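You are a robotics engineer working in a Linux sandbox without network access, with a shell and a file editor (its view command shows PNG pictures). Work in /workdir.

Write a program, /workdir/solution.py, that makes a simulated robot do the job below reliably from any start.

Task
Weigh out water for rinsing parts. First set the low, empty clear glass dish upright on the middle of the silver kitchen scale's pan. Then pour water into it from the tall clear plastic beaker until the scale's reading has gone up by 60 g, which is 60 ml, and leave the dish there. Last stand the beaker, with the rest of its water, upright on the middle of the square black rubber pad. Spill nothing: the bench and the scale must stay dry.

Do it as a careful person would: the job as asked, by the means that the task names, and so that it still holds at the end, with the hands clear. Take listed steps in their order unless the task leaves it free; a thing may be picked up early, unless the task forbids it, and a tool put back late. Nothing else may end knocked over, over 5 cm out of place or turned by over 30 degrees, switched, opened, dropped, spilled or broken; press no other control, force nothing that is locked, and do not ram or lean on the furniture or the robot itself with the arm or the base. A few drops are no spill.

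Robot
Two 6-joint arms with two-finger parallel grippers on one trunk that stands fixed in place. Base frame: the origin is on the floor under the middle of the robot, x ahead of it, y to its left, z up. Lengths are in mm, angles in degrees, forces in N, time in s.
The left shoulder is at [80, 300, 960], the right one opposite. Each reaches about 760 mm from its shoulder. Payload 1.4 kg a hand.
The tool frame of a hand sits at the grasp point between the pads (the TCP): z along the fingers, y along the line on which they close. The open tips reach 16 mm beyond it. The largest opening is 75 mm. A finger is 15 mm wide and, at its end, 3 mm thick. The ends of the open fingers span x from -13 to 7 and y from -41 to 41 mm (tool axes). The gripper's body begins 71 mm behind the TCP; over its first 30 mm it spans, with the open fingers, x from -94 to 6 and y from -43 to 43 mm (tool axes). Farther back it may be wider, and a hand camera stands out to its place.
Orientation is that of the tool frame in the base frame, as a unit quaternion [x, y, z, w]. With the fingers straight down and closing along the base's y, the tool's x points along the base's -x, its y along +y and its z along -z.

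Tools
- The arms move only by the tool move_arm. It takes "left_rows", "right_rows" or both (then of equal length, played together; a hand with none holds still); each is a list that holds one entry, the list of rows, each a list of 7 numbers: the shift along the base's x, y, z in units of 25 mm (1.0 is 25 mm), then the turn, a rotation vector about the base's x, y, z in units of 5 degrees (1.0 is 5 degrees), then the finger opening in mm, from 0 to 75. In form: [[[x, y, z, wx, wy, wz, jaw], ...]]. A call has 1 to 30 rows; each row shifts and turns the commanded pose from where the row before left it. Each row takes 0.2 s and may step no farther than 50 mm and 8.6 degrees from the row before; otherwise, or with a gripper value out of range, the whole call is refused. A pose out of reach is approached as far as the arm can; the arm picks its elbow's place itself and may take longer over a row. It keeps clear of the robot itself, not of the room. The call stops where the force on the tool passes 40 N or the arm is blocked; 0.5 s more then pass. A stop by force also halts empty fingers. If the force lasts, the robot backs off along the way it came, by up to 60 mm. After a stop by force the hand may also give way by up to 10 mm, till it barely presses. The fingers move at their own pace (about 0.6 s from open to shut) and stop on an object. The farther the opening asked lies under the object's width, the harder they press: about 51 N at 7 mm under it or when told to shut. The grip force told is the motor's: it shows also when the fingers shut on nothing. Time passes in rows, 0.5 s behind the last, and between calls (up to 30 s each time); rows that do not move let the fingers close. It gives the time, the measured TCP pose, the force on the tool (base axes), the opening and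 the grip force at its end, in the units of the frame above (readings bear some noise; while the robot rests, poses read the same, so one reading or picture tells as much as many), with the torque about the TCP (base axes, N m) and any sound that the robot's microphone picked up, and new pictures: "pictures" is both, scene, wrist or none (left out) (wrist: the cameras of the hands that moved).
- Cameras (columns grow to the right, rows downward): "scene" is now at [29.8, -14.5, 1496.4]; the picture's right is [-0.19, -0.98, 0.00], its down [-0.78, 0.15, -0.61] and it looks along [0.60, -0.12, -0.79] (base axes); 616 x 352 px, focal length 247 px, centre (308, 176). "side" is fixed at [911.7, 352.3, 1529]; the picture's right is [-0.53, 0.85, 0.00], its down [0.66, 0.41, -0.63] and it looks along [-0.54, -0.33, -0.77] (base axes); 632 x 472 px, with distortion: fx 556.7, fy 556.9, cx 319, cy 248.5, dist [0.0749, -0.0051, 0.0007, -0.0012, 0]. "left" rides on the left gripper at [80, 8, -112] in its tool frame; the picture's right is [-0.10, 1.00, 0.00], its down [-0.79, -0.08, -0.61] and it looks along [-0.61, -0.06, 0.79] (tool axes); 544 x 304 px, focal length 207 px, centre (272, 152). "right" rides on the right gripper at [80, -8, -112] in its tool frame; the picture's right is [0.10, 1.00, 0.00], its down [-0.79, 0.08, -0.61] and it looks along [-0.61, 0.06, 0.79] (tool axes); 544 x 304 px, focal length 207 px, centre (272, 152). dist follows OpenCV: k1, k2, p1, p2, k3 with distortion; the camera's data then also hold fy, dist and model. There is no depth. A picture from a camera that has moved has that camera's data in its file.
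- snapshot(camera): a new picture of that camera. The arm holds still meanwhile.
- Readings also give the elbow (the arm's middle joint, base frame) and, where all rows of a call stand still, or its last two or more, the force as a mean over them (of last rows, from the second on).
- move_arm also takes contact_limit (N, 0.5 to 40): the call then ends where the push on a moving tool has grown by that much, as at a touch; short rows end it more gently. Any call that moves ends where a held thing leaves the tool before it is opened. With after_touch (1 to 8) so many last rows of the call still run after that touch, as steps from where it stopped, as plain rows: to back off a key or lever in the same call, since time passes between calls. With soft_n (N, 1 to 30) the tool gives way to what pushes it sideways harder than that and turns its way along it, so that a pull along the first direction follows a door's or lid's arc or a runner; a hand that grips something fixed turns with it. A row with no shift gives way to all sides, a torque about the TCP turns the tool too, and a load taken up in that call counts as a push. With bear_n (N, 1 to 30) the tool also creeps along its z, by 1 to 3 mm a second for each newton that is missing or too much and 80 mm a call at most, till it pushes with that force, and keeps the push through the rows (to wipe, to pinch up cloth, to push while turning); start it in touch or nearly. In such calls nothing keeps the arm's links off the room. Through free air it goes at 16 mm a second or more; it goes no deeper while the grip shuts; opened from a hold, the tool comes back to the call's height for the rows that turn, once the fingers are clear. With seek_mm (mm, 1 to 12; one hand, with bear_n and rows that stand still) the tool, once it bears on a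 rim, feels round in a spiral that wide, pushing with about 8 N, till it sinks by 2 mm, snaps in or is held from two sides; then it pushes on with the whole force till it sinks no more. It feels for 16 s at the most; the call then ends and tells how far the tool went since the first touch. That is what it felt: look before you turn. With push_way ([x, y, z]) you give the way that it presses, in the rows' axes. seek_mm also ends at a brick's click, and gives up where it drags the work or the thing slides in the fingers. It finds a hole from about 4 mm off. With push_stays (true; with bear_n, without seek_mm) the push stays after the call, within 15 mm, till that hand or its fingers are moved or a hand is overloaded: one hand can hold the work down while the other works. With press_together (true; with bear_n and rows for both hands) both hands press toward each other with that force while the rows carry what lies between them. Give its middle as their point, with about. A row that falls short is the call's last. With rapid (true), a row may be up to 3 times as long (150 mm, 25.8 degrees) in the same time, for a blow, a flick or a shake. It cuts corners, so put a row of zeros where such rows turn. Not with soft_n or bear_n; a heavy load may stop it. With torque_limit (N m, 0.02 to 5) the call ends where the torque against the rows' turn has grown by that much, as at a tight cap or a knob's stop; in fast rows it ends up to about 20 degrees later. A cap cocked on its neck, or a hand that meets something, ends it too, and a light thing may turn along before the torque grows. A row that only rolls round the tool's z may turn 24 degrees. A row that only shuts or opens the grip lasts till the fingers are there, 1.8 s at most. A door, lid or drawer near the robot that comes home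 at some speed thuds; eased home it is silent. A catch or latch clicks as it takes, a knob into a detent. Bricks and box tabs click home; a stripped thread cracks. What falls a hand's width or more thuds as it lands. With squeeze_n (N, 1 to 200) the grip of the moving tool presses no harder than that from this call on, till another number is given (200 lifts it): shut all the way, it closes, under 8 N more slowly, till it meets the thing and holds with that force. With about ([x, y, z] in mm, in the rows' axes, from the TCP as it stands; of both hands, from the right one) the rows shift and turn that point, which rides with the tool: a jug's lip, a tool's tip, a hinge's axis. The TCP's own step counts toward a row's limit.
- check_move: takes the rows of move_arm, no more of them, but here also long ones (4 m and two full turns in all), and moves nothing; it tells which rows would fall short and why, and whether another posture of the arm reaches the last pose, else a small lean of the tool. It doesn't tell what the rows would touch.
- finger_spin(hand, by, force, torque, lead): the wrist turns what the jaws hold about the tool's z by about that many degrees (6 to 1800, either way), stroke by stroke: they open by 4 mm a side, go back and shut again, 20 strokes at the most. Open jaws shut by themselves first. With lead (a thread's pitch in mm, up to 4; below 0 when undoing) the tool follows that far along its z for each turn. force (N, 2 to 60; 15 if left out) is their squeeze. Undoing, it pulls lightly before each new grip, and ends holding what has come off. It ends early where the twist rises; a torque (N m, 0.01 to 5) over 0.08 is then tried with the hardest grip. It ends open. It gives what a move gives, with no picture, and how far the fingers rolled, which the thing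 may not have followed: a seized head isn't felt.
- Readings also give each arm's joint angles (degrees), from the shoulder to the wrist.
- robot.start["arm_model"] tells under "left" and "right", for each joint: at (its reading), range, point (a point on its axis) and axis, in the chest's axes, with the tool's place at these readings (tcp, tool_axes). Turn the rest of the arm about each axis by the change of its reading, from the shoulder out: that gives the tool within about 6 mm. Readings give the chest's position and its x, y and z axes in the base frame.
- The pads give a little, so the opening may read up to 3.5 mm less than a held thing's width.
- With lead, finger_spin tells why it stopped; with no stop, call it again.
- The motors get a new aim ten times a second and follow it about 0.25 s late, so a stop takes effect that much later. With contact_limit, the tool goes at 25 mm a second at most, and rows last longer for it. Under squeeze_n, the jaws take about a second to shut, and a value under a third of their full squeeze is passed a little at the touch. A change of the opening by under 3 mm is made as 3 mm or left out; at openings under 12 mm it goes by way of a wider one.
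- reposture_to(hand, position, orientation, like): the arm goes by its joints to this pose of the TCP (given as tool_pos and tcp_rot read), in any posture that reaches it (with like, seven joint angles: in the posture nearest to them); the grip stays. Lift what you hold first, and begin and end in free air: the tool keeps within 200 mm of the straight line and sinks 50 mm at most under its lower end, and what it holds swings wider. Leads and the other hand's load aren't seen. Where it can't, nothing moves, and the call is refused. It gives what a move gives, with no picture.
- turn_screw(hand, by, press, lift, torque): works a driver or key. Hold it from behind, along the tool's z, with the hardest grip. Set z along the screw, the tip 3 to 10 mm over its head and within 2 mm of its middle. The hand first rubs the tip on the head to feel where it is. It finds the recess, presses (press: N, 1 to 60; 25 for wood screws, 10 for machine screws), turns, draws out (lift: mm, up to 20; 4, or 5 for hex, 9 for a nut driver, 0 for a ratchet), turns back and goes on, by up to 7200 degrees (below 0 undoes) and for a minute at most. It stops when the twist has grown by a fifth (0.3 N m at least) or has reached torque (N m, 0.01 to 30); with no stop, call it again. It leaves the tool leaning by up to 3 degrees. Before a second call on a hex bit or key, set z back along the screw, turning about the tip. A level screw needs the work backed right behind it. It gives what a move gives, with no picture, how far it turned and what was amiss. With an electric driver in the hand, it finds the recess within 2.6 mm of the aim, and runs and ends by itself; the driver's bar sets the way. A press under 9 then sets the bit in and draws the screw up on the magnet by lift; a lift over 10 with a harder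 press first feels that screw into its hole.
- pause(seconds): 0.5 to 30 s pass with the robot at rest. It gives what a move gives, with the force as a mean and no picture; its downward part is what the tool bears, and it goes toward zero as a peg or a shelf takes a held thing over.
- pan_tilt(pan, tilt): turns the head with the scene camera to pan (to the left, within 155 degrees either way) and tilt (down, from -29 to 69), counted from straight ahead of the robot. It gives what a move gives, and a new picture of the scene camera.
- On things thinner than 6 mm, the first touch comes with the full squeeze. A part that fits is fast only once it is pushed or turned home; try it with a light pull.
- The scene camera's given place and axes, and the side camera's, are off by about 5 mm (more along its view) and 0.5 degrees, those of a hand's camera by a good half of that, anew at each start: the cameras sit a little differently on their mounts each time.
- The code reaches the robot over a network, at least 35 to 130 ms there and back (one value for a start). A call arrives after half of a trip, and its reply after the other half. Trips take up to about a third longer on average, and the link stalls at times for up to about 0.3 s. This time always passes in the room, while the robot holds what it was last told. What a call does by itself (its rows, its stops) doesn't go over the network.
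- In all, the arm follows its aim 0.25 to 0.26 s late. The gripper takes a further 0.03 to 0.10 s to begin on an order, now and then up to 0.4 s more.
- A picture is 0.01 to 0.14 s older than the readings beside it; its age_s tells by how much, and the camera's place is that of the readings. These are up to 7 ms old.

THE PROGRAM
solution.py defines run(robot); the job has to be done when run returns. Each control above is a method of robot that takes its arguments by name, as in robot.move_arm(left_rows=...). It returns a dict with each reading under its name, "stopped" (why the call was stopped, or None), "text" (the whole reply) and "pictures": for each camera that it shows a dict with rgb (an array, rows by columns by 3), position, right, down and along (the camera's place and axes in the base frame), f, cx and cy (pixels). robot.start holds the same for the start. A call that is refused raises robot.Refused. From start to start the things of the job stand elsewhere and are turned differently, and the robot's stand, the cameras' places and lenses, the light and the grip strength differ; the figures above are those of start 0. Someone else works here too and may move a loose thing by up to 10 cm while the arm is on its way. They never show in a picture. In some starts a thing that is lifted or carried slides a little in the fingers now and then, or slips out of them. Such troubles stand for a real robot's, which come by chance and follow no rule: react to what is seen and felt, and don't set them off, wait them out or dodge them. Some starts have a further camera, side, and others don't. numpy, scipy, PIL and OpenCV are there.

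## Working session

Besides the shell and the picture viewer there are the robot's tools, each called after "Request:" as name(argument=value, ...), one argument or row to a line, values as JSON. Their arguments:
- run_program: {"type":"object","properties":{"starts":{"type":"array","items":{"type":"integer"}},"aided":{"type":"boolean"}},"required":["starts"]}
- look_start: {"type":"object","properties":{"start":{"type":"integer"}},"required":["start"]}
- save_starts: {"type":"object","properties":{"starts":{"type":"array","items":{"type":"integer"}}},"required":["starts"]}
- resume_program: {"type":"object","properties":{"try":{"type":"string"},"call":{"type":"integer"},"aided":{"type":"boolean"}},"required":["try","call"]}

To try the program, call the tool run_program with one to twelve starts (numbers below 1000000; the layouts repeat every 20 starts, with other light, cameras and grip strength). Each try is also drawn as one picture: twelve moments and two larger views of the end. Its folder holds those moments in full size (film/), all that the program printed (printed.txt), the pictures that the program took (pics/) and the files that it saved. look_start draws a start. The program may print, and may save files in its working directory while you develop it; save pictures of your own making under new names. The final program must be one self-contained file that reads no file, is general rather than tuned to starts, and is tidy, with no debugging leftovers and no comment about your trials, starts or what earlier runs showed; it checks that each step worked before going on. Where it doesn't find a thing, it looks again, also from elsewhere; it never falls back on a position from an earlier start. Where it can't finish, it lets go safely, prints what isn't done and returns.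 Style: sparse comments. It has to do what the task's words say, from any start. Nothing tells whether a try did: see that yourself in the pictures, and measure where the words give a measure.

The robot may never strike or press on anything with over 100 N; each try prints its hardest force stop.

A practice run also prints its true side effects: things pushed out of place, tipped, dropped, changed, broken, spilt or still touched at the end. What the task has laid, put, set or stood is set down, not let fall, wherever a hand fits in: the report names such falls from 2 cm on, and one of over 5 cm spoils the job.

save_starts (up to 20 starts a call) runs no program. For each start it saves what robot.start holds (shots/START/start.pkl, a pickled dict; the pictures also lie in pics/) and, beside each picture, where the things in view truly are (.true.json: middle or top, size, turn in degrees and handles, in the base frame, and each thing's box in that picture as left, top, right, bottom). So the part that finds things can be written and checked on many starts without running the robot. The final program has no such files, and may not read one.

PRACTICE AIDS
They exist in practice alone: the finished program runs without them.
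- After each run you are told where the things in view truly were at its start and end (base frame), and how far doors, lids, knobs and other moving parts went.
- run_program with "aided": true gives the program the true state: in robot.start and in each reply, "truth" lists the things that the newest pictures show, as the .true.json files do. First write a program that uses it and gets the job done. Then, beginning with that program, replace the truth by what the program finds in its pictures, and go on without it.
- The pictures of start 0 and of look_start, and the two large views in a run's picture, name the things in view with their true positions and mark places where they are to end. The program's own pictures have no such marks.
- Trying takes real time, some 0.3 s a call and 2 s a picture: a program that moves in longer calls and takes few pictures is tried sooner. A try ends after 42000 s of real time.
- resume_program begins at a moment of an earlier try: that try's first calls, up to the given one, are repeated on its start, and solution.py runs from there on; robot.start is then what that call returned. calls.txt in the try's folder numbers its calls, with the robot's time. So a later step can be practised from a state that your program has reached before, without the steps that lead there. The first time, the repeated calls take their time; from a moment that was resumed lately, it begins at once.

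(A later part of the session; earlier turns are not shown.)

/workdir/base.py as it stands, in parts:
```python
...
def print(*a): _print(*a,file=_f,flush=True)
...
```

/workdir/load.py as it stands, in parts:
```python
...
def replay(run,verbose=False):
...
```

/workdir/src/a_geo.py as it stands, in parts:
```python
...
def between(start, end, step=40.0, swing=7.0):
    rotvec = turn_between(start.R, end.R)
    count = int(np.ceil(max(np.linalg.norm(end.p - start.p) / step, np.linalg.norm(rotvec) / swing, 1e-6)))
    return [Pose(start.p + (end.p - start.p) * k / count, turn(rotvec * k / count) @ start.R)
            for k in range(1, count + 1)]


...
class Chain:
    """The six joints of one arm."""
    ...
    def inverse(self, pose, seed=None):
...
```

```bash
cd /workdir; ls; cat src/a_geo.py
```

```text
base.py
e1.py
e2.py
kin.py
load.py
mont.py
mp.py
ov.py
pics
runs
shots
show.py
solution.py
src
start0
t1.py
t2.py
t3.py
t4.py
t5.py
tab.py
v
vis0.py
"""Weigh 60 g of water from the beaker into the glass dish on the kitchen scale."""
import itertools
import time
from collections import namedtuple

import cv2
import numpy as np
from scipy.spatial.transform import Rotation

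BENCH = 760.0
PAN_TOP = BENCH + 18.0
PAN_MIDDLE = np.array([18.0, 0.0])
WANTED_G = 60
OPEN = 75.0

X, Y, Z = np.eye(3)
Pose = namedtuple("Pose", "p R")
Edge = namedtuple("Edge", "points tangents channel sign owner")
Vessel = namedtuple("Vessel", "name radius height")
DISH = Vessel("dish", 46.0, 60.0)
BEAKER = Vessel("beaker", 31.0, 95.0)


class GiveUp(Exception):
    pass


def turn(rotvec):
    return Rotation.from_rotvec(np.asarray(rotvec, float), degrees=True).as_matrix()


def turn_between(start, end):
    return Rotation.from_matrix(end @ start.T).as_rotvec(degrees=True)


def heading(degrees):
    return np.array([np.cos(np.radians(degrees)), np.sin(np.radians(degrees)), 0.0])


def azimuth(vector):
    return float(np.degrees(np.arctan2(vector[1], vector[0])))


def tool_turn(yaw, pitch, roll=0.0):
    """Fingers toward the heading yaw, raised by pitch from straight down."""
    return turn(Z * yaw) @ turn(-Y * pitch) @ np.diag([-1.0, 1.0, -1.0]) @ turn(Z * roll)


def shifted(pose, shift):
    return Pose(pose.p + shift, pose.R)


def between(start, end, step=40.0, swing=7.0):
    rotvec = turn_between(start.R, end.R)
    count = int(np.ceil(max(np.linalg.norm(end.p - start.p) / step, np.linalg.norm(rotvec) / swing, 1e-6)))
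    return [Pose(start.p + (end.p - start.p) * k / count, turn(rotvec * k / count) @ start.R)
            for k in range(1, count + 1)]


def along(poses, step=40.0, swing=7.0):
    return [p for a, b in zip(poses, poses[1:]) for p in between(a, b, step, swing)]


def jacobian(function, x, delta=0.01):
    base = function(x)
    return base, np.stack([(function(x + delta * e) - base) / delta for e in np.eye(len(x))], -1)


class Chain:
    """The six joints of one arm."""
    USED = [0, 1, 3, 4, 5, 6]

    def __init__(self, start, side):
        model = start["arm_model"][side]
        chest = np.array(start["chest position"], float)
        self.home = np.array(model["at"])[self.USED]
        self.low, self.high = np.array(model["range"])[self.USED].T
        self.points = np.array(model["point"])[self.USED] + chest
        axes = np.array(model["axis"])[self.USED]
        self.axes = axes / np.linalg.norm(axes, axis=1, keepdims=True)
        self.tool = Pose(np.array(model["tcp"]) + chest,
                         Rotation.from_matrix(np.array(model["tool_axes"]).T).as_matrix())

    def links(self, q):
        R, t, points, axes = np.eye(3), np.zeros(3), [], []
        for point, axis, spin in zip(self.points, self.axes, turn(self.axes * (q - self.home)[:, None])):
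            points.append(R @ point + t)
            axes.append(R @ axis)
            R, t = R @ spin, t + R @ (point - spin @ point)
        return Pose(R @ self.tool.p + t, R @ self.tool.R), np.array(points), np.array(axes)

    def forward(self, q):
        return self.links(q)[0]

    def inverse(self, pose, seed=None):
        wrist = pose.p + pose.R @ (self.tool.R.T @ (self.points[5] - self.tool.p))
        if np.linalg.norm(wrist - self.points[0]) > 640:
            return None
        if seed is None:
            seed = np.array([self.axes[0, 2] * azimuth(wrist - self.points[0]), 45, 75, 30, 90, 0])
        q = np.array(seed, float)
        for _ in range(25):
            now, points, axes = self.links(q)
            error = np.r_[pose.p - now.p, 200 * np.radians(turn_between(now.R, pose.R))]
            if np.linalg.norm(error) < 0.1:
                return q
            J = np.vstack([np.cross(axes, now.p - points).T, 200 * axes.T])
            step = np.degrees(np.linalg.solve(J.T @ J + 20 * np.eye(6), J.T @ error))
            q = q + step * min(1.0, 25 / np.abs(step).max())
            q[2] = max(q[2], 16.0)
        return None
```

```bash
cd /workdir; cat src/b_view.py
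```

```text
def sample(image, pixels):
    flat = pixels.reshape(-1, 2).astype(np.float32)
    rows = np.vstack([flat, np.zeros((1024 - len(flat) % 1024, 2), np.float32)])
    values = cv2.remap(image, rows.reshape(-1, 1024, 2), None, cv2.INTER_LINEAR)
    return values.reshape(-1, *image.shape[2:])[:len(flat)].reshape(pixels.shape[:-1] + image.shape[2:])


class View:
    """A picture, its camera's pose and the part of it that the hands leave free."""

    def __init__(self, picture, distant=False):
        self.distant, self.edge_noise = distant, 2.5 if distant else 1.5
        self.rgb = picture["rgb"].astype(np.float32)
        axes = np.array([picture["right"], picture["down"], picture["along"]]).T
        self.camera = Pose(np.array(picture["position"], float), Rotation.from_matrix(axes).as_matrix())
        self.focal = picture["f"]
        self.centre = np.array([picture["cx"], picture["cy"]]) - 0.5
        self.planes = cv2.split(self.rgb + 15)
        self.free = np.pad(np.ones(np.subtract(self.rgb.shape[:2], 8), np.float32), 4)

    def project(self, points, camera=None):
        camera = camera or self.camera
        local = (points - camera.p) @ camera.R
        return self.centre + self.focal * local[..., :2] / np.maximum(local[..., 2:], 1e-3)

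    def hide(self, points, margin=4, camera=None):
        outline = cv2.convexHull(self.project(points, camera).clip(-5000, 5000).astype(np.int32))
        cv2.fillConvexPoly(self.free, outline, 0)
        cv2.polylines(self.free, [outline], True, 0, 2 * margin)


def edge_normals(place, edge):
    pixels = place(edge, edge.points)
    tangent = place(edge, edge.points + edge.tangents) - pixels
    normal = tangent[..., ::-1] * [-1, 1]
    return pixels, normal / (np.linalg.norm(normal, axis=-1, keepdims=True) + 1e-9)


def match_edge(view, place, edge, reach):
    """Looks across each point of a model edge for the picture's edge."""
    pixels, normal = edge_normals(place, edge)
    offsets = np.arange(-reach - 1, reach + 1.01, 0.5)
    line = pixels[:, None] + normal[:, None] * offsets[:, None]
    side = normal[:, None, ::-1] * [-1, 1]
    profile = sum(sample(view.planes[edge.channel], line + k * side) for k in (-1, 0, 1)) + 1
    inner, outer, offsets = profile[:, :-4], profile[:, 4:], offsets[2:-2]
    steps = edge.sign * (inner - outer) / profile.mean(1, keepdims=True)
    best = np.argmax(steps * np.exp(-0.5 * (offsets / reach) ** 2), 1).clip(1, len(offsets) - 2)
    before, peak, after = (steps[np.arange(len(best)), best + k] for k in (-1, 0, 1))
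    fraction = np.clip(0.5 * (before - after) / np.minimum(before - 2 * peak + after, -1e-6), -1, 1)
    found = pixels + normal * (offsets[best] + 0.5 * fraction)[:, None]
    seen = sample(view.free, pixels) > 0.99
    good = seen & (peak > 0.1)
    return edge.points[good], found[good], normal[good], seen.sum()


def fit_edges(view, placer, edges, x, covariance, reaches):
    """Finds the x (prior: zero, covariance) for which placer(x) lays the edges on those of the picture."""
    prior = np.linalg.inv(covariance)
    for reach in reaches:
        matches = [match_edge(view, placer(x), edge, reach) for edge in edges]

        def misfit(v):
            place = placer(v)
            return np.concatenate([((place(edge, points) - found) * normal).sum(1)
                                   for edge, (points, found, normal, _) in zip(edges, matches)])

        for _ in range(3):
            error, J = jacobian(misfit, x)
            weight = 1 / (1 + (error / (0.3 * reach)) ** 2) / view.edge_noise ** 2
            information = J.T @ (J * weight[:, None]) + prior
            x = x - np.linalg.solve(information, J.T @ (weight * error) + prior @ x)
    return x, np.linalg.inv(information), int((np.abs(error) < 1).sum()), sum(m[3] for m in matches)


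def rough_turn(view, flats):
    """The turn of the camera that brings the outlines nearest to where the picture has them."""
    tilts = np.arange(-9, 9.1, 0.75)
    turns = np.array(list(itertools.product(tilts, tilts, np.arange(-6, 6.1, 1.5))))
    score = np.zeros(len(turns))
    for flat in flats:
        local = (flat.to_world(flat.edge.points[::2]) - view.camera.p) @ view.camera.R
        ahead = local[:, 2] > 30
        normal = 3 * edge_normals(lambda _, p: view.project(flat.to_world(p)), flat.edge)[1][::2][ahead]
        local = local[ahead] @ turn(turns)
        pixels = view.centre + view.focal * local[..., :2] / np.maximum(local[..., 2:], 1)
        image = cv2.GaussianBlur(np.log(view.planes[flat.edge.channel]), (0, 0), 1.5)
        step = flat.edge.sign * (sample(image, pixels - normal) - sample(image, pixels + normal))
        score += (np.tanh(step / 0.4) * sample(view.free, pixels)).sum(1)
    return view.camera.R @ turns[score.argmax()]


class Survey:
    """One joint estimate of the arms' and cameras' errors and of the flat things' places."""
    PLAY = np.array([1.2, 1.2, 1.2, 0.2, 0.2, 0.2])

    def __init__(self):
        self.x, self.doubt, self.flats = np.zeros(0), np.zeros((0, 0)), []

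    def add(self, spread):
        part = slice(len(self.x), len(self.x) + len(spread))
        self.x, self.doubt = np.pad(self.x, (0, len(spread))), np.pad(self.doubt, (0, len(spread)))
        self.reset(part, 0.0, spread)
        return part

    def reset(self, part, value, spread):
        self.doubt[part], self.doubt[:, part] = 0, 0
        self.x[part], self.doubt[part, part] = value, np.diag(np.square(spread))

    def update(self, view, camera_for, flats=None):
        """Fits the flat things' outlines in a view; camera_for(x) is the pose of its camera."""
        flats = flats or [flat for flat in self.flats if flat.found]
        n = len(self.x)

        def camera(v):
            mounted = camera_for(self.x + v[:n])
            return Pose(mounted.p + v[n:n + 3], turn(v[n + 3:]) @ mounted.R)

        def placer(v):
            pose, x = camera(v), self.x + v[:n]
            return lambda edge, points: view.project(edge.owner.to_world(points, x), pose)

        covariance = np.diag(np.r_[np.zeros(n), self.PLAY ** 2])
        covariance[:n, :n] = self.doubt
        v = np.zeros(n + 6)
        view.camera = camera(v)
        _, J = jacobian(lambda u: turn_between(view.camera.R, camera(u).R), v)
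        if np.diag(J @ covariance @ J.T).max() > 1.0:
            v[n + 3:] = rough_turn(view, flats)
        v, doubt, good, seen = fit_edges(view, placer, [flat.edge for flat in flats], v, covariance,
                                         (3, 2, 2) if view.distant else (8, 6, 4, 3, 2, 2))
        self.last=(good,seen,round(v @ np.linalg.solve(covariance, v)))
        if good < max(25, 0.5 * seen) or v @ np.linalg.solve(covariance, v) > 60:
            return False
        view.camera = camera(v)
        self.x, self.doubt = self.x + v[:n], doubt[:n, :n]
        return True


CELL = 4.0
GRID_X, GRID_Y = np.arange(280, 960, CELL), np.arange(-760, 560, CELL)


def bench_grid(height):
    return np.stack(np.meshgrid(GRID_X, GRID_Y, [height], indexing="ij"), -1)[:, :, 0]


def looks_grey(rgb):
    return (rgb.min(-1) > 0.72 * rgb.max(-1)) & (rgb[..., 0] > 70)


def looks_black(rgb):
    return (rgb.max(-1) < 65) & (rgb[..., 1] < 1.25 * rgb[..., 0]) & (rgb[..., 0] < 1.2 * rgb[..., 2])


def looks_salmon(rgb):
    return (rgb[..., 0] > 1.15 * rgb[..., 1]) & (rgb[..., 0] > 130)


class Flat:
    """A flat, rectangular thing on the bench. Its part of the survey: x, y, yaw and stretch."""

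    def __init__(self, survey, size, corner, top, likeness, bright, oblong=0.3):
        self.survey, self.size, self.top, self.likeness = survey, np.array(size, float), top, likeness
        self.spread = [10.0, 10.0, 4.0, oblong]
        self.part, self.found = survey.add(self.spread), False
        survey.flats.append(self)
        points, tangents = [], []
        for k in range(4):
            depth, width = np.roll(self.size / 2, k)
            run = np.linspace(-1, 1, int(width / 4)) * (width - corner)
            points.append(np.outer(run, heading(90 * k + 90)) + depth * heading(90 * k))
            tangents.append(np.tile(heading(90 * k + 90), (len(run), 1)))
        self.edge = Edge(np.vstack(points), np.vstack(tangents), *((0, 1) if bright else (1, -1)), self)

    @property
    def yaw(self):
        return self.survey.x[self.part][2]

    def to_world(self, local=(0.0, 0.0), x=None):
        x, y, yaw, stretch = (self.survey.x if x is None else x)[self.part]
        local = np.asarray(local)[..., :2] * (1 + np.array([stretch, -stretch]) / self.size)
        return local @ np.array([heading(yaw), heading(yaw + 90)]) + [x, y, self.top]

    def to_local(self, points):
        return (points - self.to_world()) @ np.array([heading(self.yaw), heading(self.yaw + 90)]).T

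    def search(self, view):
        """Slides the rectangle over a top view of how much each spot looks like this thing."""
        image = self.likeness(sample(view.rgb, view.project(bench_grid(self.top))) + 10).astype(np.float32)
        cells = np.stack(np.meshgrid(*[np.arange(-45, 46) * CELL] * 2, indexing="ij"), -1)
        best, place = 0.55, None
        for yaw in range(-45, 45, 5):
            beyond = (np.abs(cells @ turn(Z * yaw)[:2, :2]) - self.size / 2).max(-1)
            inside, around = beyond < 0, (beyond > 0) & (beyond < 16)
            kernel = inside / inside.sum() - around / around.sum()
            score = cv2.filter2D(image, -1, kernel, borderType=cv2.BORDER_CONSTANT)
            if score.max() > best:
                row, column = np.unravel_index(score.argmax(), score.shape)
                best, place = score.max(), np.array([GRID_X[row], GRID_Y[column], yaw, 0.0])
        return place

    def put_at(self, place):
        self.survey.reset(self.part, place, self.spread)
        self.found = True
```

```bash
cd /workdir; cat src/c_arm.py; cat load.py; cat base.py; cat e2.py; cat tab.py
```

```text
def finger_edges():
    outer = np.array([(6.5, 38.9, 15.8), (6.5, 44.1, -12.9), (6.5, 60.6, -52.0)])
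    lines = [(outer[0], outer[1]), (outer[1], outer[2]), (np.array([-40.5, 37.5, -33.5]), np.array([-4.5, 37.5, 17.9]))]
    edges = []
    for side, (a, b) in itertools.product((1, -1), lines):
        a, b = a * [1, side, 1], b * [1, side, 1]
        tangent = side * (a - b) / np.linalg.norm(a - b)
        edges.append(Edge(a + np.linspace(0.1, 0.9, 14)[:, None] * (b - a), np.tile(tangent, (14, 1)), 1, -1, None))
    return edges


def hand_hulls(opening):
    """Convex parts of the hand, in its tool frame."""
    w = opening / 2
    finger = np.array([(7, w, 16), (-8, w, 16), (7, w + 2, 16), (7, w + 23, -52), (7, w + 23, -78), (7, w, -78),
                       (-62, w, -65), (-62, w + 20, -65)])
    body = np.array([(x, y, z) for x in (7, -94) for y in (-43, 43) for z in (-71, -110)] +
                    [(7, y, -62) for y in (-43, 43)], float)
    return [finger, finger * [1, -1, 1], body]


class Arm:
    """One arm. Its poses are true ones: the readings, corrected by what its camera has shown."""
    # Joint offsets, shift of the base, shift and turn of the camera on its mount.
    ERROR_SPREAD = [1.2, 2.0, 2.5, 3.0, 2.0, 1.5, 3, 3, 3, 2.5, 2.5, 2.5, 0.3, 0.3, 0.3]

    def __init__(self, robot, side, survey):
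        self.robot, self.side, self.survey = robot, side, survey
        self.outward = 1 if side == "left" else -1
        self.chain = Chain(robot.start, side)
        self.part = survey.add(self.ERROR_SPREAD)
        self.take(robot.start)
        self.aim, self.jaw = self.chain.forward(self.q), OPEN
        camera = View(robot.start["pictures"][side]).camera
        self.mount = Pose(self.aim.R.T @ (camera.p - self.aim.p), self.aim.R.T @ camera.R)

    def take(self, reply):
        self.q = np.array(reply[self.side + "_joint angles"])[Chain.USED]
        self.opening = reply[self.side + "_gripper_width"]

    @property
    def errors(self):
        return self.survey.x[self.part]

    @property
    def pose(self):
        return self.pose_with(self.errors)

    def pose_with(self, errors):
        return shifted(self.chain.forward(self.q + errors[:6]), errors[6:9])

    def mount_with(self, errors):
        return Pose(self.mount.p + errors[9:12], turn(errors[12:15]) @ self.mount.R)

    def camera_with(self, errors):
        pose, mount = self.pose_with(errors), self.mount_with(errors)
        return Pose(pose.p + pose.R @ mount.p, pose.R @ mount.R)

    def bearing(self, point):
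        return azimuth(point[:2] - self.chain.points[0, :2])

    def joints_for(self, pose, seed=None):
        q = self.chain.inverse(shifted(pose, -self.errors[6:9]), seed)
        return None if q is None else q - self.errors[:6]

    def slack(self, q):
        """Degrees left to the nearest joint stop or to a straight elbow."""
        if q is None:
            return -1.0
        return min((q - self.chain.low).min(), (self.chain.high - q).min(), (min(q[2], q[2] + self.errors[2]) - 22) / 2)

    def reaches(self, poses, slack=4.0):
        q = None
        for pose in poses:
            q = self.joints_for(pose, q)
            if self.slack(q) < slack:
                return False
        return True

    def view_from(self, picture):
        view = View(picture)
        for hull in hand_hulls(self.opening):
            view.hide(hull, camera=self.mount_with(self.errors))
        view.camera = self.camera_with(self.errors)
        return view

    def calibrate(self, view):
        return self.survey.update(view, lambda x: self.camera_with(x[self.part]))

    def calibrate_mount(self, picture):
        view, survey = View(picture), self.survey

        def placer(v):
            mount = self.mount_with((survey.x + v)[self.part])
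            return lambda _, points: view.project(points, mount)

        v, doubt, good, seen = fit_edges(view, placer, finger_edges(), 0 * survey.x, survey.doubt, (10, 6, 4, 3, 2))
        if good > 0.6 * seen:
            survey.x, survey.doubt = survey.x + v, doubt


import pickle,glob,sys,types
exec(''.join(open(f).read() for f in sorted(glob.glob('src/[a-c]_*.py'))))
np.set_printoptions(precision=1,suppress=True,linewidth=200)
def replay(run,verbose=False):
    st,LOG=pickle.load(open(run+'/log.pkl','rb')); rb=types.SimpleNamespace(start=st)
    T={t['name']:t for t in st['truth']}; S=Survey()
    A={s:Arm(rb,s,S) for s in ('left','right')}; out=[]; head=S.add([5,5,6,.5,.5,.5]); msg=''
    sc=Flat(S,(220,170),20,PAN_TOP-1,looks_grey,True); pad=Flat(S,(153,153),4,BENCH+1,looks_black,False,3); mat=Flat(S,(160,250),10,BENCH+2,looks_salmon,True)
    def rep(): print(run[5:],sc.to_world(PAN_MIDDLE)[:2]-T['kitchen scale pan']['top'][:2],round(sc.yaw,1),pad.to_world()[:2]-T['black rubber pad']['centre'][:2],S.x[pad.part][3].round(1),(mat.to_world()-sc.to_world())[:2]-[-95,-528],round(mat.yaw,1),msg)
    for tag,side,_,_,r in LOG:
        if 'left_tool_pos' in r:
            for a in A.values(): a.take(r)
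        for n,pic in r.get('pictures',{}).items():
            if n=='scene':
                v=View(pic,True); T.update({t['name']:t for t in r['truth']}); c=v.camera
                for f in S.flats: f.put_at(f.search(v))
                hc=lambda x:Pose(c.p+x[head][:3],turn(x[head][3:])@c.R)
                S.update(v,hc); out.append((tag,v)); sv=v
            elif tag=='park': A[n].calibrate_mount(pic)
            else:
                v=A[n].view_from(pic); c0=v.camera; ok=A[n].calibrate(v); c1=A[n].camera_with(A[n].errors)
                msg+=f' {tag}{"" if ok else "!"}{S.last[0]}/{S.last[1]},{S.last[2]},j{np.linalg.norm(v.camera.p-c0.p):.0f}'
                out.append((tag,v))
    sv.camera=hc(S.x)
    if verbose: rep()
    T['shift']=sc.to_world(PAN_MIDDLE)[:2]-T['kitchen scale pan']['top'][:2]
    return T,out,(sc,pad,mat)
if __name__=='__main__':
    for run in sys.argv[1:]: replay(run,True)

import time
_f=open("dbg.txt","w")
_print=print
def print(*a): _print(*a,file=_f,flush=True)
LOG=[]
def rv(R): return np.degrees(Rot.from_matrix(R).as_rotvec())
def fromrv(w): return Rot.from_rotvec(np.radians(w)).as_matrix()
class Arm:
    def __init__(s,robot,side):
        s.robot=robot; s.side=side; s.kin=Kin(robot.start,side); s.read(robot.start); s.jaw=75.
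        s.base=np.array([60,300 if side=='left' else -300])
    def read(s,r):
        s.p=np.array(r[s.side+'_tool_pos']); s.R=Rot.from_quat(r[s.side+'_tcp_rot']).as_matrix(); s.last=r
        s.q=np.array(r[s.side+'_joint angles'])[[0,1,3,4,5,6]]
    def az(s,p): return np.degrees(np.arctan2(p[1]-s.base[1],p[0]-s.base[0]))
    def rows(s,p,R,step=40,turn=7,n=1):
        dp=np.array(p,float)-s.p; w=rv(R@s.R.T)
        n=int(max(n,np.ceil(np.linalg.norm(dp)/step),np.ceil(np.linalg.norm(w)/turn)))
        return [[*map(float,dp/n/25),*map(float,w/n/5),float(s.jaw)]]*n
    def send(s,rows,tag='',tp=None,tR=None,**kw):
        kw.setdefault('pictures','none')
        for i in range(0,len(rows),30):
            r=s.robot.move_arm(**{s.side+'_rows':[rows[i:i+30]]},**kw); s.read(r)
            ex=[l for l in r['text'].split('\n') if not l.startswith(('left_','right_','chest','head','clock','left joints','right joints'))]
            if ex: print('   ',ex)
            if r['stopped']: print('STOPPED',r['stopped']); break
        print(tag,s.side,'t',r['clock'],'p',s.p.round(1),*(('err',(s.p-tp).round(1),rv(s.R@tR.T).round(1)) if tp is not None else ()),'F',r[s.side+'_ft_force'],'w',r[s.side+'_gripper_width'],r[s.side+'_grasp_force'])
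        LOG.append((tag,s.side,tp,tR,r))
        return r
    def go(s,p,R,tag='',step=40,turn=7,n=1,**kw):
        p=np.array(p,float)
        q,e=s.kin.ik(p,R,s.q)
        if e>1: print(tag,'UNREACHABLE',e); return None
        return s.send(s.rows(p,R,step,turn,n),tag,p,R,**kw)
    def hold(s,n=1,tag='hold',**kw):
        return s.send([[0,0,0,0,0,0,float(s.jaw)]]*n,tag,**kw)
def snap(robot,cam,tag=''):
    r=robot.snapshot(camera=cam); LOG.append((tag,cam,None,None,r)); return r
def truth(r):
    return {t['name']:t for t in r.get('truth',[])}
def dump(robot):
    pickle.dump((robot.start,LOG),open('log.pkl','wb'))
import pickle
def run(robot):
    L=Arm(robot,'left'); Rr=Arm(robot,'right'); T=truth(robot.start)
    try:
        L.go([400,400,1010],tool(16,60),'park'); snap(robot,'left','park')
        Rr.go([400,-420,1010],tool(-19,60),'park'); snap(robot,'right','park')
        r=robot.pan_tilt(pan=0,tilt=52); LOG.append(('scene','scene',None,None,r)); T.update(truth(r))
        pan=np.array(T['kitchen scale pan']['top']); dish=np.array(T['glass rinsing dish']['centre']); bk=np.array(T['plastic water beaker']['centre'])
        def look(A,tag,p,daz,pitch,roll=0):
            r=A.go(p,tool(A.az(p)+daz,pitch,roll),tag)
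            snap(robot,A.side,tag)
        x,y=pan[:2]
        def u(a): return np.array([np.cos(np.radians(a)),np.sin(np.radians(a)),0])
        look(L,'l1',[x-110,y-70,980],0,25)
        p=dish-u(L.az(dish))*100; p[2]=930; look(L,'l2',p,0,38)
        L.go([400,400,1010],tool(16,60),'park2')
        look(Rr,'r1',[x-150,y-290,990],0,18)
        p=dish-u(Rr.az(dish))*80; p[2]=950; look(Rr,'r2',p,0,33)
        p=bk-u(Rr.az(bk))*40; p[2]=940; look(Rr,'r3',p,0,20)
        p=bk-u(Rr.az(bk))*70; p[2]=900; look(Rr,'r4',p,0,45)
        p=bk-u(Rr.az(bk))*65; p[2]=835; look(Rr,'r5',p,0,55)
    finally:
        dump(robot)
import json,glob,pickle,sys
for s in map(int,sys.argv[1:]):
    th={}
    for f in glob.glob(f'shots/{s}/pics/*.true.json'):
        for t in json.load(open(f))['things']: th[t['name']]=t
    d=pickle.load(open(f'shots/{s}/start.pkl','rb'))
    print('==',s,list(d['pictures']), d['left_tool_pos'],d['right_tool_pos'],d['head pan, tilt'], d['pictures']['scene']['position'], d['pictures']['scene']['f'], d['pictures']['left']['f'], d['chest position'])
    for n in sorted(th):
        t=th[n]; print('   ',n,t.get('centre',t.get('top')),t.get('size'),t.get('yaw'))
```

```bash
cd /workdir; python3 - <<'E'
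import json,glob,pickle
for s in range(20):
    th={}
    for f in glob.glob(f'shots/{s}/pics/*.true.json'):
        for t in json.load(open(f))['things']: th[t['name']]=t
    g=lambda n:[round(v) for v in th[n].get('centre',th[n].get('top'))[:2]] if n in th else None
    print(s,'pan',g('kitchen scale pan'),'dish',g('glass rinsing dish'),'bk',g('plastic water beaker'),'pad',g('black rubber pad'))
print(list(th))
E
cat mp.py; ls runs
```

```text
0 pan [638, 80] dish [640, -80] bk [496, -227] pad [510, -100]
1 pan [588, 130] dish [623, -22] bk [428, -225] pad [460, -50]
2 pan [638, 80] dish [676, -130] bk [543, -278] pad [499, -116]
3 pan [638, 130] dish [675, -37] bk [483, -185] pad [510, -50]
4 pan [588, 80] dish [640, -92] bk [416, -242] pad [460, -100]
5 pan [638, 130] dish [677, -53] bk [575, -199] pad [498, -52]
6 pan [638, 130] dish [663, -77] bk [500, -230] pad [506, -63]
7 pan [638, 180] dish [678, 3] bk [547, -123] pad [510, 0]
8 pan [638, 130] dish [686, -64] bk [484, -195] pad [510, -50]
9 pan [638, 130] dish [675, -31] bk [528, -217] pad [510, -50]
10 pan [638, 80] dish [678, -112] bk [522, -273] pad [510, -100]
11 pan [588, 130] dish [601, -27] bk [467, -215] pad [447, -66]
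12 pan [638, 180] dish [687, -27] bk [494, -174] pad [514, -17]
13 pan [638, 80] dish [681, -126] bk [571, -247] pad [510, -100]
14 pan [588, 180] dish [582, -40] bk [507, -171] pad [447, -5]
15 pan [638, 130] dish [673, -46] bk [536, -179] pad [510, -50]
16 pan [638, 130] dish [648, -158] bk [496, -189] pad [508, -62]
17 pan [688, 130] dish [698, -57] bk [514, -230] pad [560, -50]
18 pan [588, 130] dish [598, -22] bk [462, -215] pad [460, -50]
19 pan [588, 130] dish [635, -29] bk [475, -176] pad [460, -50]
['glass rinsing dish', 'kitchen scale pan', 'plastic water beaker', 'black rubber pad', 'kitchen scale tare button', 'salmon soldering mat', 'kitchen scale', 'black memory chip', 'square processor chip', 'blue repaired board']
import sys,cv2,numpy as np
out=sys.argv[1]; nc=int(sys.argv[2]); sc=float(sys.argv[3]); ims=[]
for f in sys.argv[4:]:
    im=cv2.imread(f); im=cv2.resize(im,None,fx=sc,fy=sc,interpolation=cv2.INTER_CUBIC); cv2.putText(im,f.split('/')[-1][:-4],(5,15),0,0.5,(0,255,255),1); ims.append(im)
h=max(i.shape[0] for i in ims); w=max(i.shape[1] for i in ims)
ims=[np.pad(i,((0,h-i.shape[0]),(0,w-i.shape[1]),(0,0))) for i in ims]
while len(ims)%nc: ims.append(ims[0]*0)
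cv2.imwrite(out,np.vstack([np.hstack(ims[i:i+nc]) for i in range(0,len(ims),nc)]))
002_start0
003_start0
003_start1
003_start3
004_start10
004_start13
004_start16
004_start17
004_start2
004_start4
004_start7
004_start8
```

View /workdir/start0/pics/000_side.png

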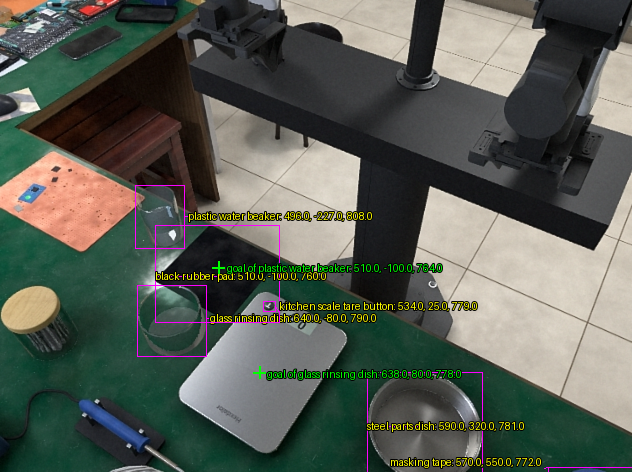

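```bash
cd /workdir; python3 - <<'E'
from load import *
T,out,fl=replay('runs/004_start7')
ims=[]
for tag,v in out:
    im=cv2.cvtColor(v.rgb.astype(np.uint8),cv2.COLOR_RGB2BGR)[:304,:544].copy(); cv2.putText(im,tag,(5,15),0,0.5,(0,255,255),1); ims.append(im)
print([t for t,_ in out])
ims=ims[2:8]
cv2.imwrite('v/a.png',np.vstack([np.hstack(ims[i:i+2]) for i in range(0,6,2)]))
E
```

```text
['scene', 'l1', 'l2', 'r1', 'r2', 'r3', 'r4', 'r5']
```

View /workdir/v/a.png

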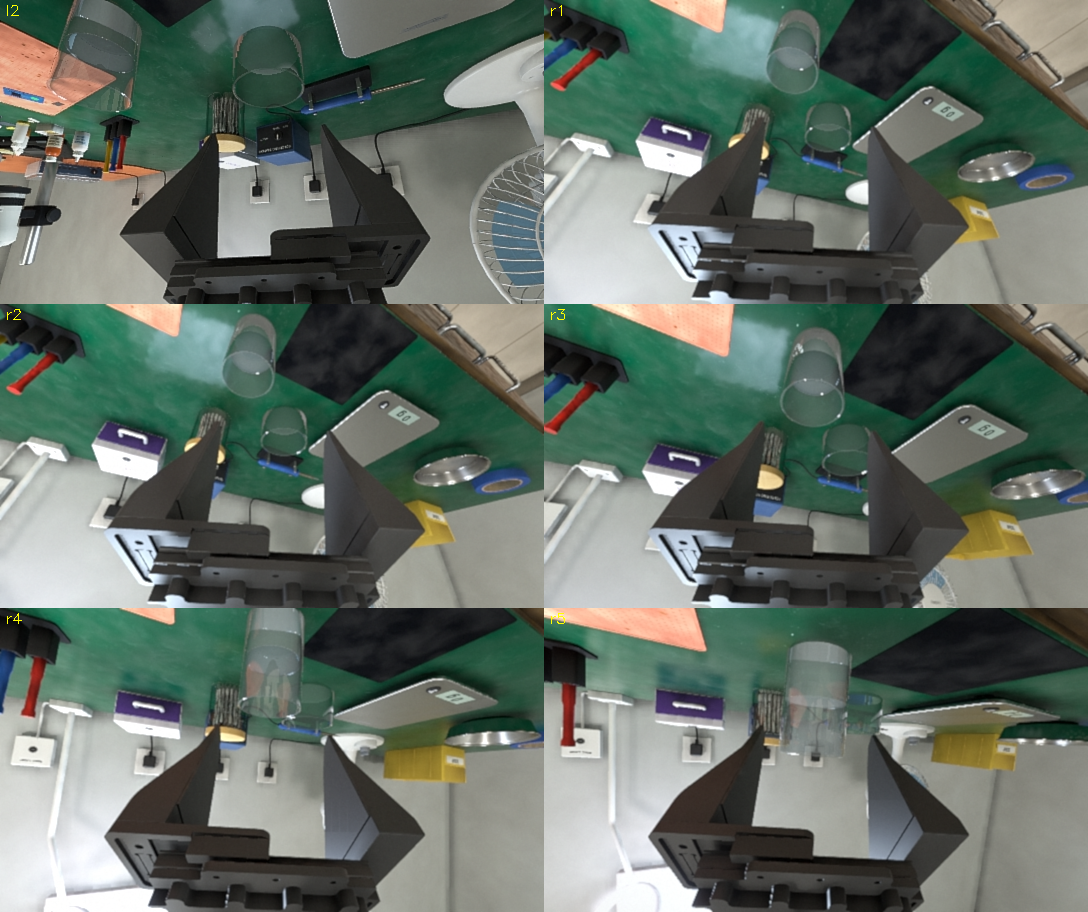

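```bash
cd /workdir; cat > t6.py <<'E'
from load import *
np.set_printoptions(precision=2,suppress=True,linewidth=200)
for run in ['runs/004_start7','runs/004_start4','runs/003_start1']:
    st,LOG=pickle.load(open(run+'/log.pkl','rb'))
    print(run)
    for s in ('left','right'):
        ch=Chain(st,s); rd=lambda r:Pose(np.array(r[s+'_tool_pos']),Rotation.from_quat(r[s+'_tcp_rot']).as_matrix())
        q=np.array(st[s+'_joint angles'])[Chain.USED]; cur=rd(st); cmd=cur
        for tag,side,tp,tR,r in LOG:
            if side!=s or tp is None: continue
            prev=cmd
            cmd=Pose(cmd.p+tp-cur.p,tR@cur.R.T@cmd.R); cur=rd(r); qn=np.array(r[s+'_joint angles'])[Chain.USED]
            qc=ch.inverse(cmd,qn); ql=ch.inverse(between(prev,cmd,10,2)[-2],qn) if len(between(prev,cmd,10,2))>1 else qn
            if qc is None or ql is None: break
            print(s[0],tag.ljust(6),'read-cmd',qn-qc,'dir',np.sign(qc-ql).astype(int),'dq',(qn-q).round(0),'dp',(cur.p-cmd.p).round(1)); q=qn
print(ch.low,ch.high,ch.home)
E
python3 t6.py
```

```text
runs/004_start7
l park   read-cmd [ 0.1  -0.48 -0.08  0.37  0.22 -0.  ] dir [-1  1  1 -1 -1 -1] dq [-56. -30.  49. -79.   0. -39.] dp [-1.2 -0.2  1.9]
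l l1     read-cmd [-0.28 -0.82  1.04 -0.76  0.04  0.49] dir [ 1  1 -1  1 -1 -1] dq [ 38.  66. -87.  56.   0.   1.] dp [0.5 2.  2.6]
l l2     read-cmd [-0.3  -1.31  1.37 -0.53  0.03  0.02] dir [ 1  1 -1 -1  1 -1] dq [  4.   7.   4. -23.   0.  -1.] dp [-0.8  4.   5.3]
l park2  read-cmd [-0.26  0.25 -0.05  0.06 -0.15 -0.01] dir [-1 -1  1 -1 -1 -1] dq [-42. -71.  84. -35.  -0.   0.] dp [-0.1  1.1 -1.2]
r park   read-cmd [ 0.47 -0.9  -0.36  0.65  0.58  0.24] dir [-1  1  1 -1 -1 -1] dq [-60. -33.  52. -79.  -0. -41.] dp [-0.9  1.7  6.3]
r r1     read-cmd [-0.08 -0.3  -0.23  0.25  0.48  0.38] dir [ 1  1 -1  1 -1 -1] dq [ 43.  64. -88.  67.   0.   0.] dp [-0.2 -1.5  3.3]
r r3     read-cmd [ 0.04  1.73 -1.38  0.87 -0.07  0.28] dir [-1 -1  1 -1 -1 -1] dq [ -4.  -1.  14. -15.  -1.  -0.] dp [ 0.3  1.2 -7.2]
r r4     read-cmd [ 0.13  0.8  -0.38  0.07 -0.18  0.16] dir [-1 -1  1 -1  1  1] dq [ -0. -27.  57. -57.   0.   0.] dp [ 0.4  2.1 -3.7]
r r5     read-cmd [ 0.25 -0.66 -0.25  0.7  -0.12  0.11] dir [-1  1  1 -1  1  1] dq [  0.   8.  15. -33.   0.   0.] dp [0.1 2.2 4.2]
runs/004_start4
l park   read-cmd [-0.    0.55 -0.57  0.72 -0.08 -0.51] dir [-1 -1  1 -1 -1  1] dq [-17. -27.  45. -78.  -1.  -1.] dp [ 0.4  0.4 -0.6]
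l l1     read-cmd [-0.29 -1.07  0.8  -0.38  0.27  0.25] dir [ 1  1 -1  1 -1 -1] dq [ 51.  64. -87.  56.   1.   2.] dp [0.7 3.2 4.9]
l l2     read-cmd [ 0.07 -1.18  0.81  0.35  0.16  0.27] dir [-1  1 -1 -1 -1 -1] dq [ -0.  14.  -8. -17.  -0.  -1.] dp [-2.8  1.6  5.8]
l park2  read-cmd [-0.3   0.67 -0.58  0.36 -0.35  0.15] dir [-1 -1  1 -1 -1 -1] dq [-51. -77.  96. -41.  -1.   0.] dp [ 1.2  0.9 -0.5]
r park   read-cmd [ 0.29  0.59 -0.83  0.74  0.39  0.25] dir [-1 -1  1 -1 -1  1] dq [-32. -31.  50. -80.   0. -13.] dp [1.3 0.1 0.1]
r r1     read-cmd [-0.13 -0.69  0.69  0.02  0.43 -0.04] dir [ 1  1 -1  1 -1 -1] dq [ 33.  38. -51.  54.   0.  -0.] dp [-2.6 -2.8  1.1]
r r2     read-cmd [-0.15 -0.71  0.77  0.47  0.09  0.03] dir [ 1  1 -1 -1 -1 -1] dq [  6.  23. -22. -15.  -1.   0.] dp [-3.6 -3.6  1.5]
r r3     read-cmd [ 0.43  0.59 -0.32 -0.76  0.14  0.06] dir [-1 -1  1  1 -1 -1] dq [ -9. -37.  51.  -2.   1.   0.] dp [ 4.2  2.5 -0.8]
r r4     read-cmd [ 0.34  0.43 -0.6   0.45  0.1   0.25] dir [-1 -1  1 -1 -1 -1] dq [ -1. -26.  39. -36.  -0.  -0.] dp [0.7 1.5 0.8]
r r5     read-cmd [ 0.31  0.14 -0.69  0.63 -0.06  0.3 ] dir [ 1  1  1 -1  1 -1] dq [  0.  16.  19. -46.   0.  -0.] dp [1.9 2.3 1.2]
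runs/003_start1
l away   read-cmd [-0.13 -0.56  0.37  0.14  0.37 -0.03] dir [-1  1 -1 -1 -1 -1] dq [-57.  -8.  10. -12.  -1. -46.] dp [-2.9  1.   0.5]
l l1     read-cmd [-0.1  -0.63  0.06  0.63 -0.14  0.44] dir [ 1  1 -1 -1 -1 -1] dq [ 37.  23. -14. -18.   0.   6.] dp [-2.7  1.1  3.8]
l l2     read-cmd [ 0.23 -0.06 -0.16  0.71 -0.06  0.02] dir [ 1  1 -1 -1  1  1] dq [ 9.  9. -2. -5.  6. 14.] dp [-2.9 -1.   0.4]
l l3     read-cmd [ 0.14 -0.3   0.63  0.45  0.86  0.43] dir [-1  1 -1 -1 -1 -1] dq [  0.   0.  -3. -18.  -5. -14.] dp [-3.1  2.4 -2.2]
l l4     read-cmd [-0.34 -1.29  0.56  0.06  0.38  0.44] dir [ 1  1  1 -1 -1 -1] dq [  0.   4.   8. -25.  -1.  -0.] dp [0.2 4.3 8. ]
l l5     read-cmd [-0.22  0.59  0.81 -0.79  0.1  -0.1 ] dir [-1 -1 -1  1 -1 -1] dq [-12.  -2.   2.  16.  -9. -32.] dp [-0.7  2.3 -9.1]
l l6     read-cmd [-0.15  0.48  0.52 -0.2  -0.2  -0.43] dir [-1 -1 -1  1  1  1] dq [ 3. -2. -4. 24. 16. 70.] dp [-1.6  1.9 -5.6]
l l1     read-cmd [-0.07  0.36  0.55 -0.47  0.52  0.18] dir [-1 -1 -1  1 -1 -1] dq [ -0.  -8.  -1.   7.  -6. -37.] dp [ 0.3  1.6 -5.3]
l away   read-cmd [ 0.63  0.01  0.92 -0.06  0.42  0.7 ] dir [-1 -1 -1  1  1 -1] dq [-36. -22.  14.  20.  -2.  -6.] dp [-2.8 -3.1 -4.4]
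r away   read-cmd [ 0.07 -1.15  0.91  0.53  0.18  0.34] dir [-1  1 -1 -1 -1 -1] dq [-62.  -0.   2. -11.  -2. -46.] dp [-6.5  2.7  1.5]
r r1     read-cmd [-0.04 -0.68  0.4   0.25 -0.18  0.11] dir [ 1  1 -1 -1  1 -1] dq [ 42.  17. -12. -11.   1.   7.] dp [-2.7 -0.9  2.8]
r r2     read-cmd [-0.43  0.34 -0.6   0.53 -0.37 -0.24] dir [ 1 -1  1 -1  1  1] dq [  2. -24.  45. -41.   0.   0.] dp [ 1.2 -1.5  0.1]
r r3     read-cmd [-0.15  0.32 -0.52  0.72  0.14  0.28] dir [-1 -1  1 -1 -1 -1] dq [ -0.  -8.  15. -21. -10.  -8.] dp [ 0.3 -1.3 -0.5]
r r4     read-cmd [-0.72 -0.37 -0.4   0.2  -0.83 -0.69] dir [ 1  1 -1  1  1  1] dq [  6.  38. -60.  35.   9.   8.] dp [ 2.4 -4.   4.7]
r r5     read-cmd [-0.12 -0.11 -0.92  0.6  -0.21 -0.1 ] dir [ 1  1  1 -1  1 -1] dq [  9.   6.   9. -34.   2.   2.] dp [2.3 0.8 6.5]
r r6     read-cmd [-0.26  0.44 -0.5   0.53 -0.33  0.47] dir [ 1 -1  1 -1  1 -1] dq [  2.  -0.   4.  -3.   2. -33.] dp [ 0.8 -0.9 -3. ]
r r7     read-cmd [-0.13  0.84 -0.15  0.27 -0.16  0.39] dir [ 1 -1  1 -1  1 -1] dq [  2.  -1.   5.  -4.   1. -34.] dp [ 0.3 -1.  -7.5]
r r4     read-cmd [ 0.38 -0.06  1.08 -0.27  0.49 -0.12] dir [-1  1 -1  1 -1  1] dq [-12.  -4. -19.  43.  -2.  67.] dp [-3.5 -0.4 -5.7]
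r r1     read-cmd [ 0.34  0.39  0.22 -0.29  0.46  0.52] dir [-1 -1  1  1 -1 -1] dq [-8. -6.  0. 25. -1.  1.] dp [ 0.2  1.3 -3.2]
[-148.  -88.    2.  -88.    2. -118.] [173. 118. 175.  88. 178. 118.] [38.2   5.25 87.42 87.27 90.3  38.  ]
```

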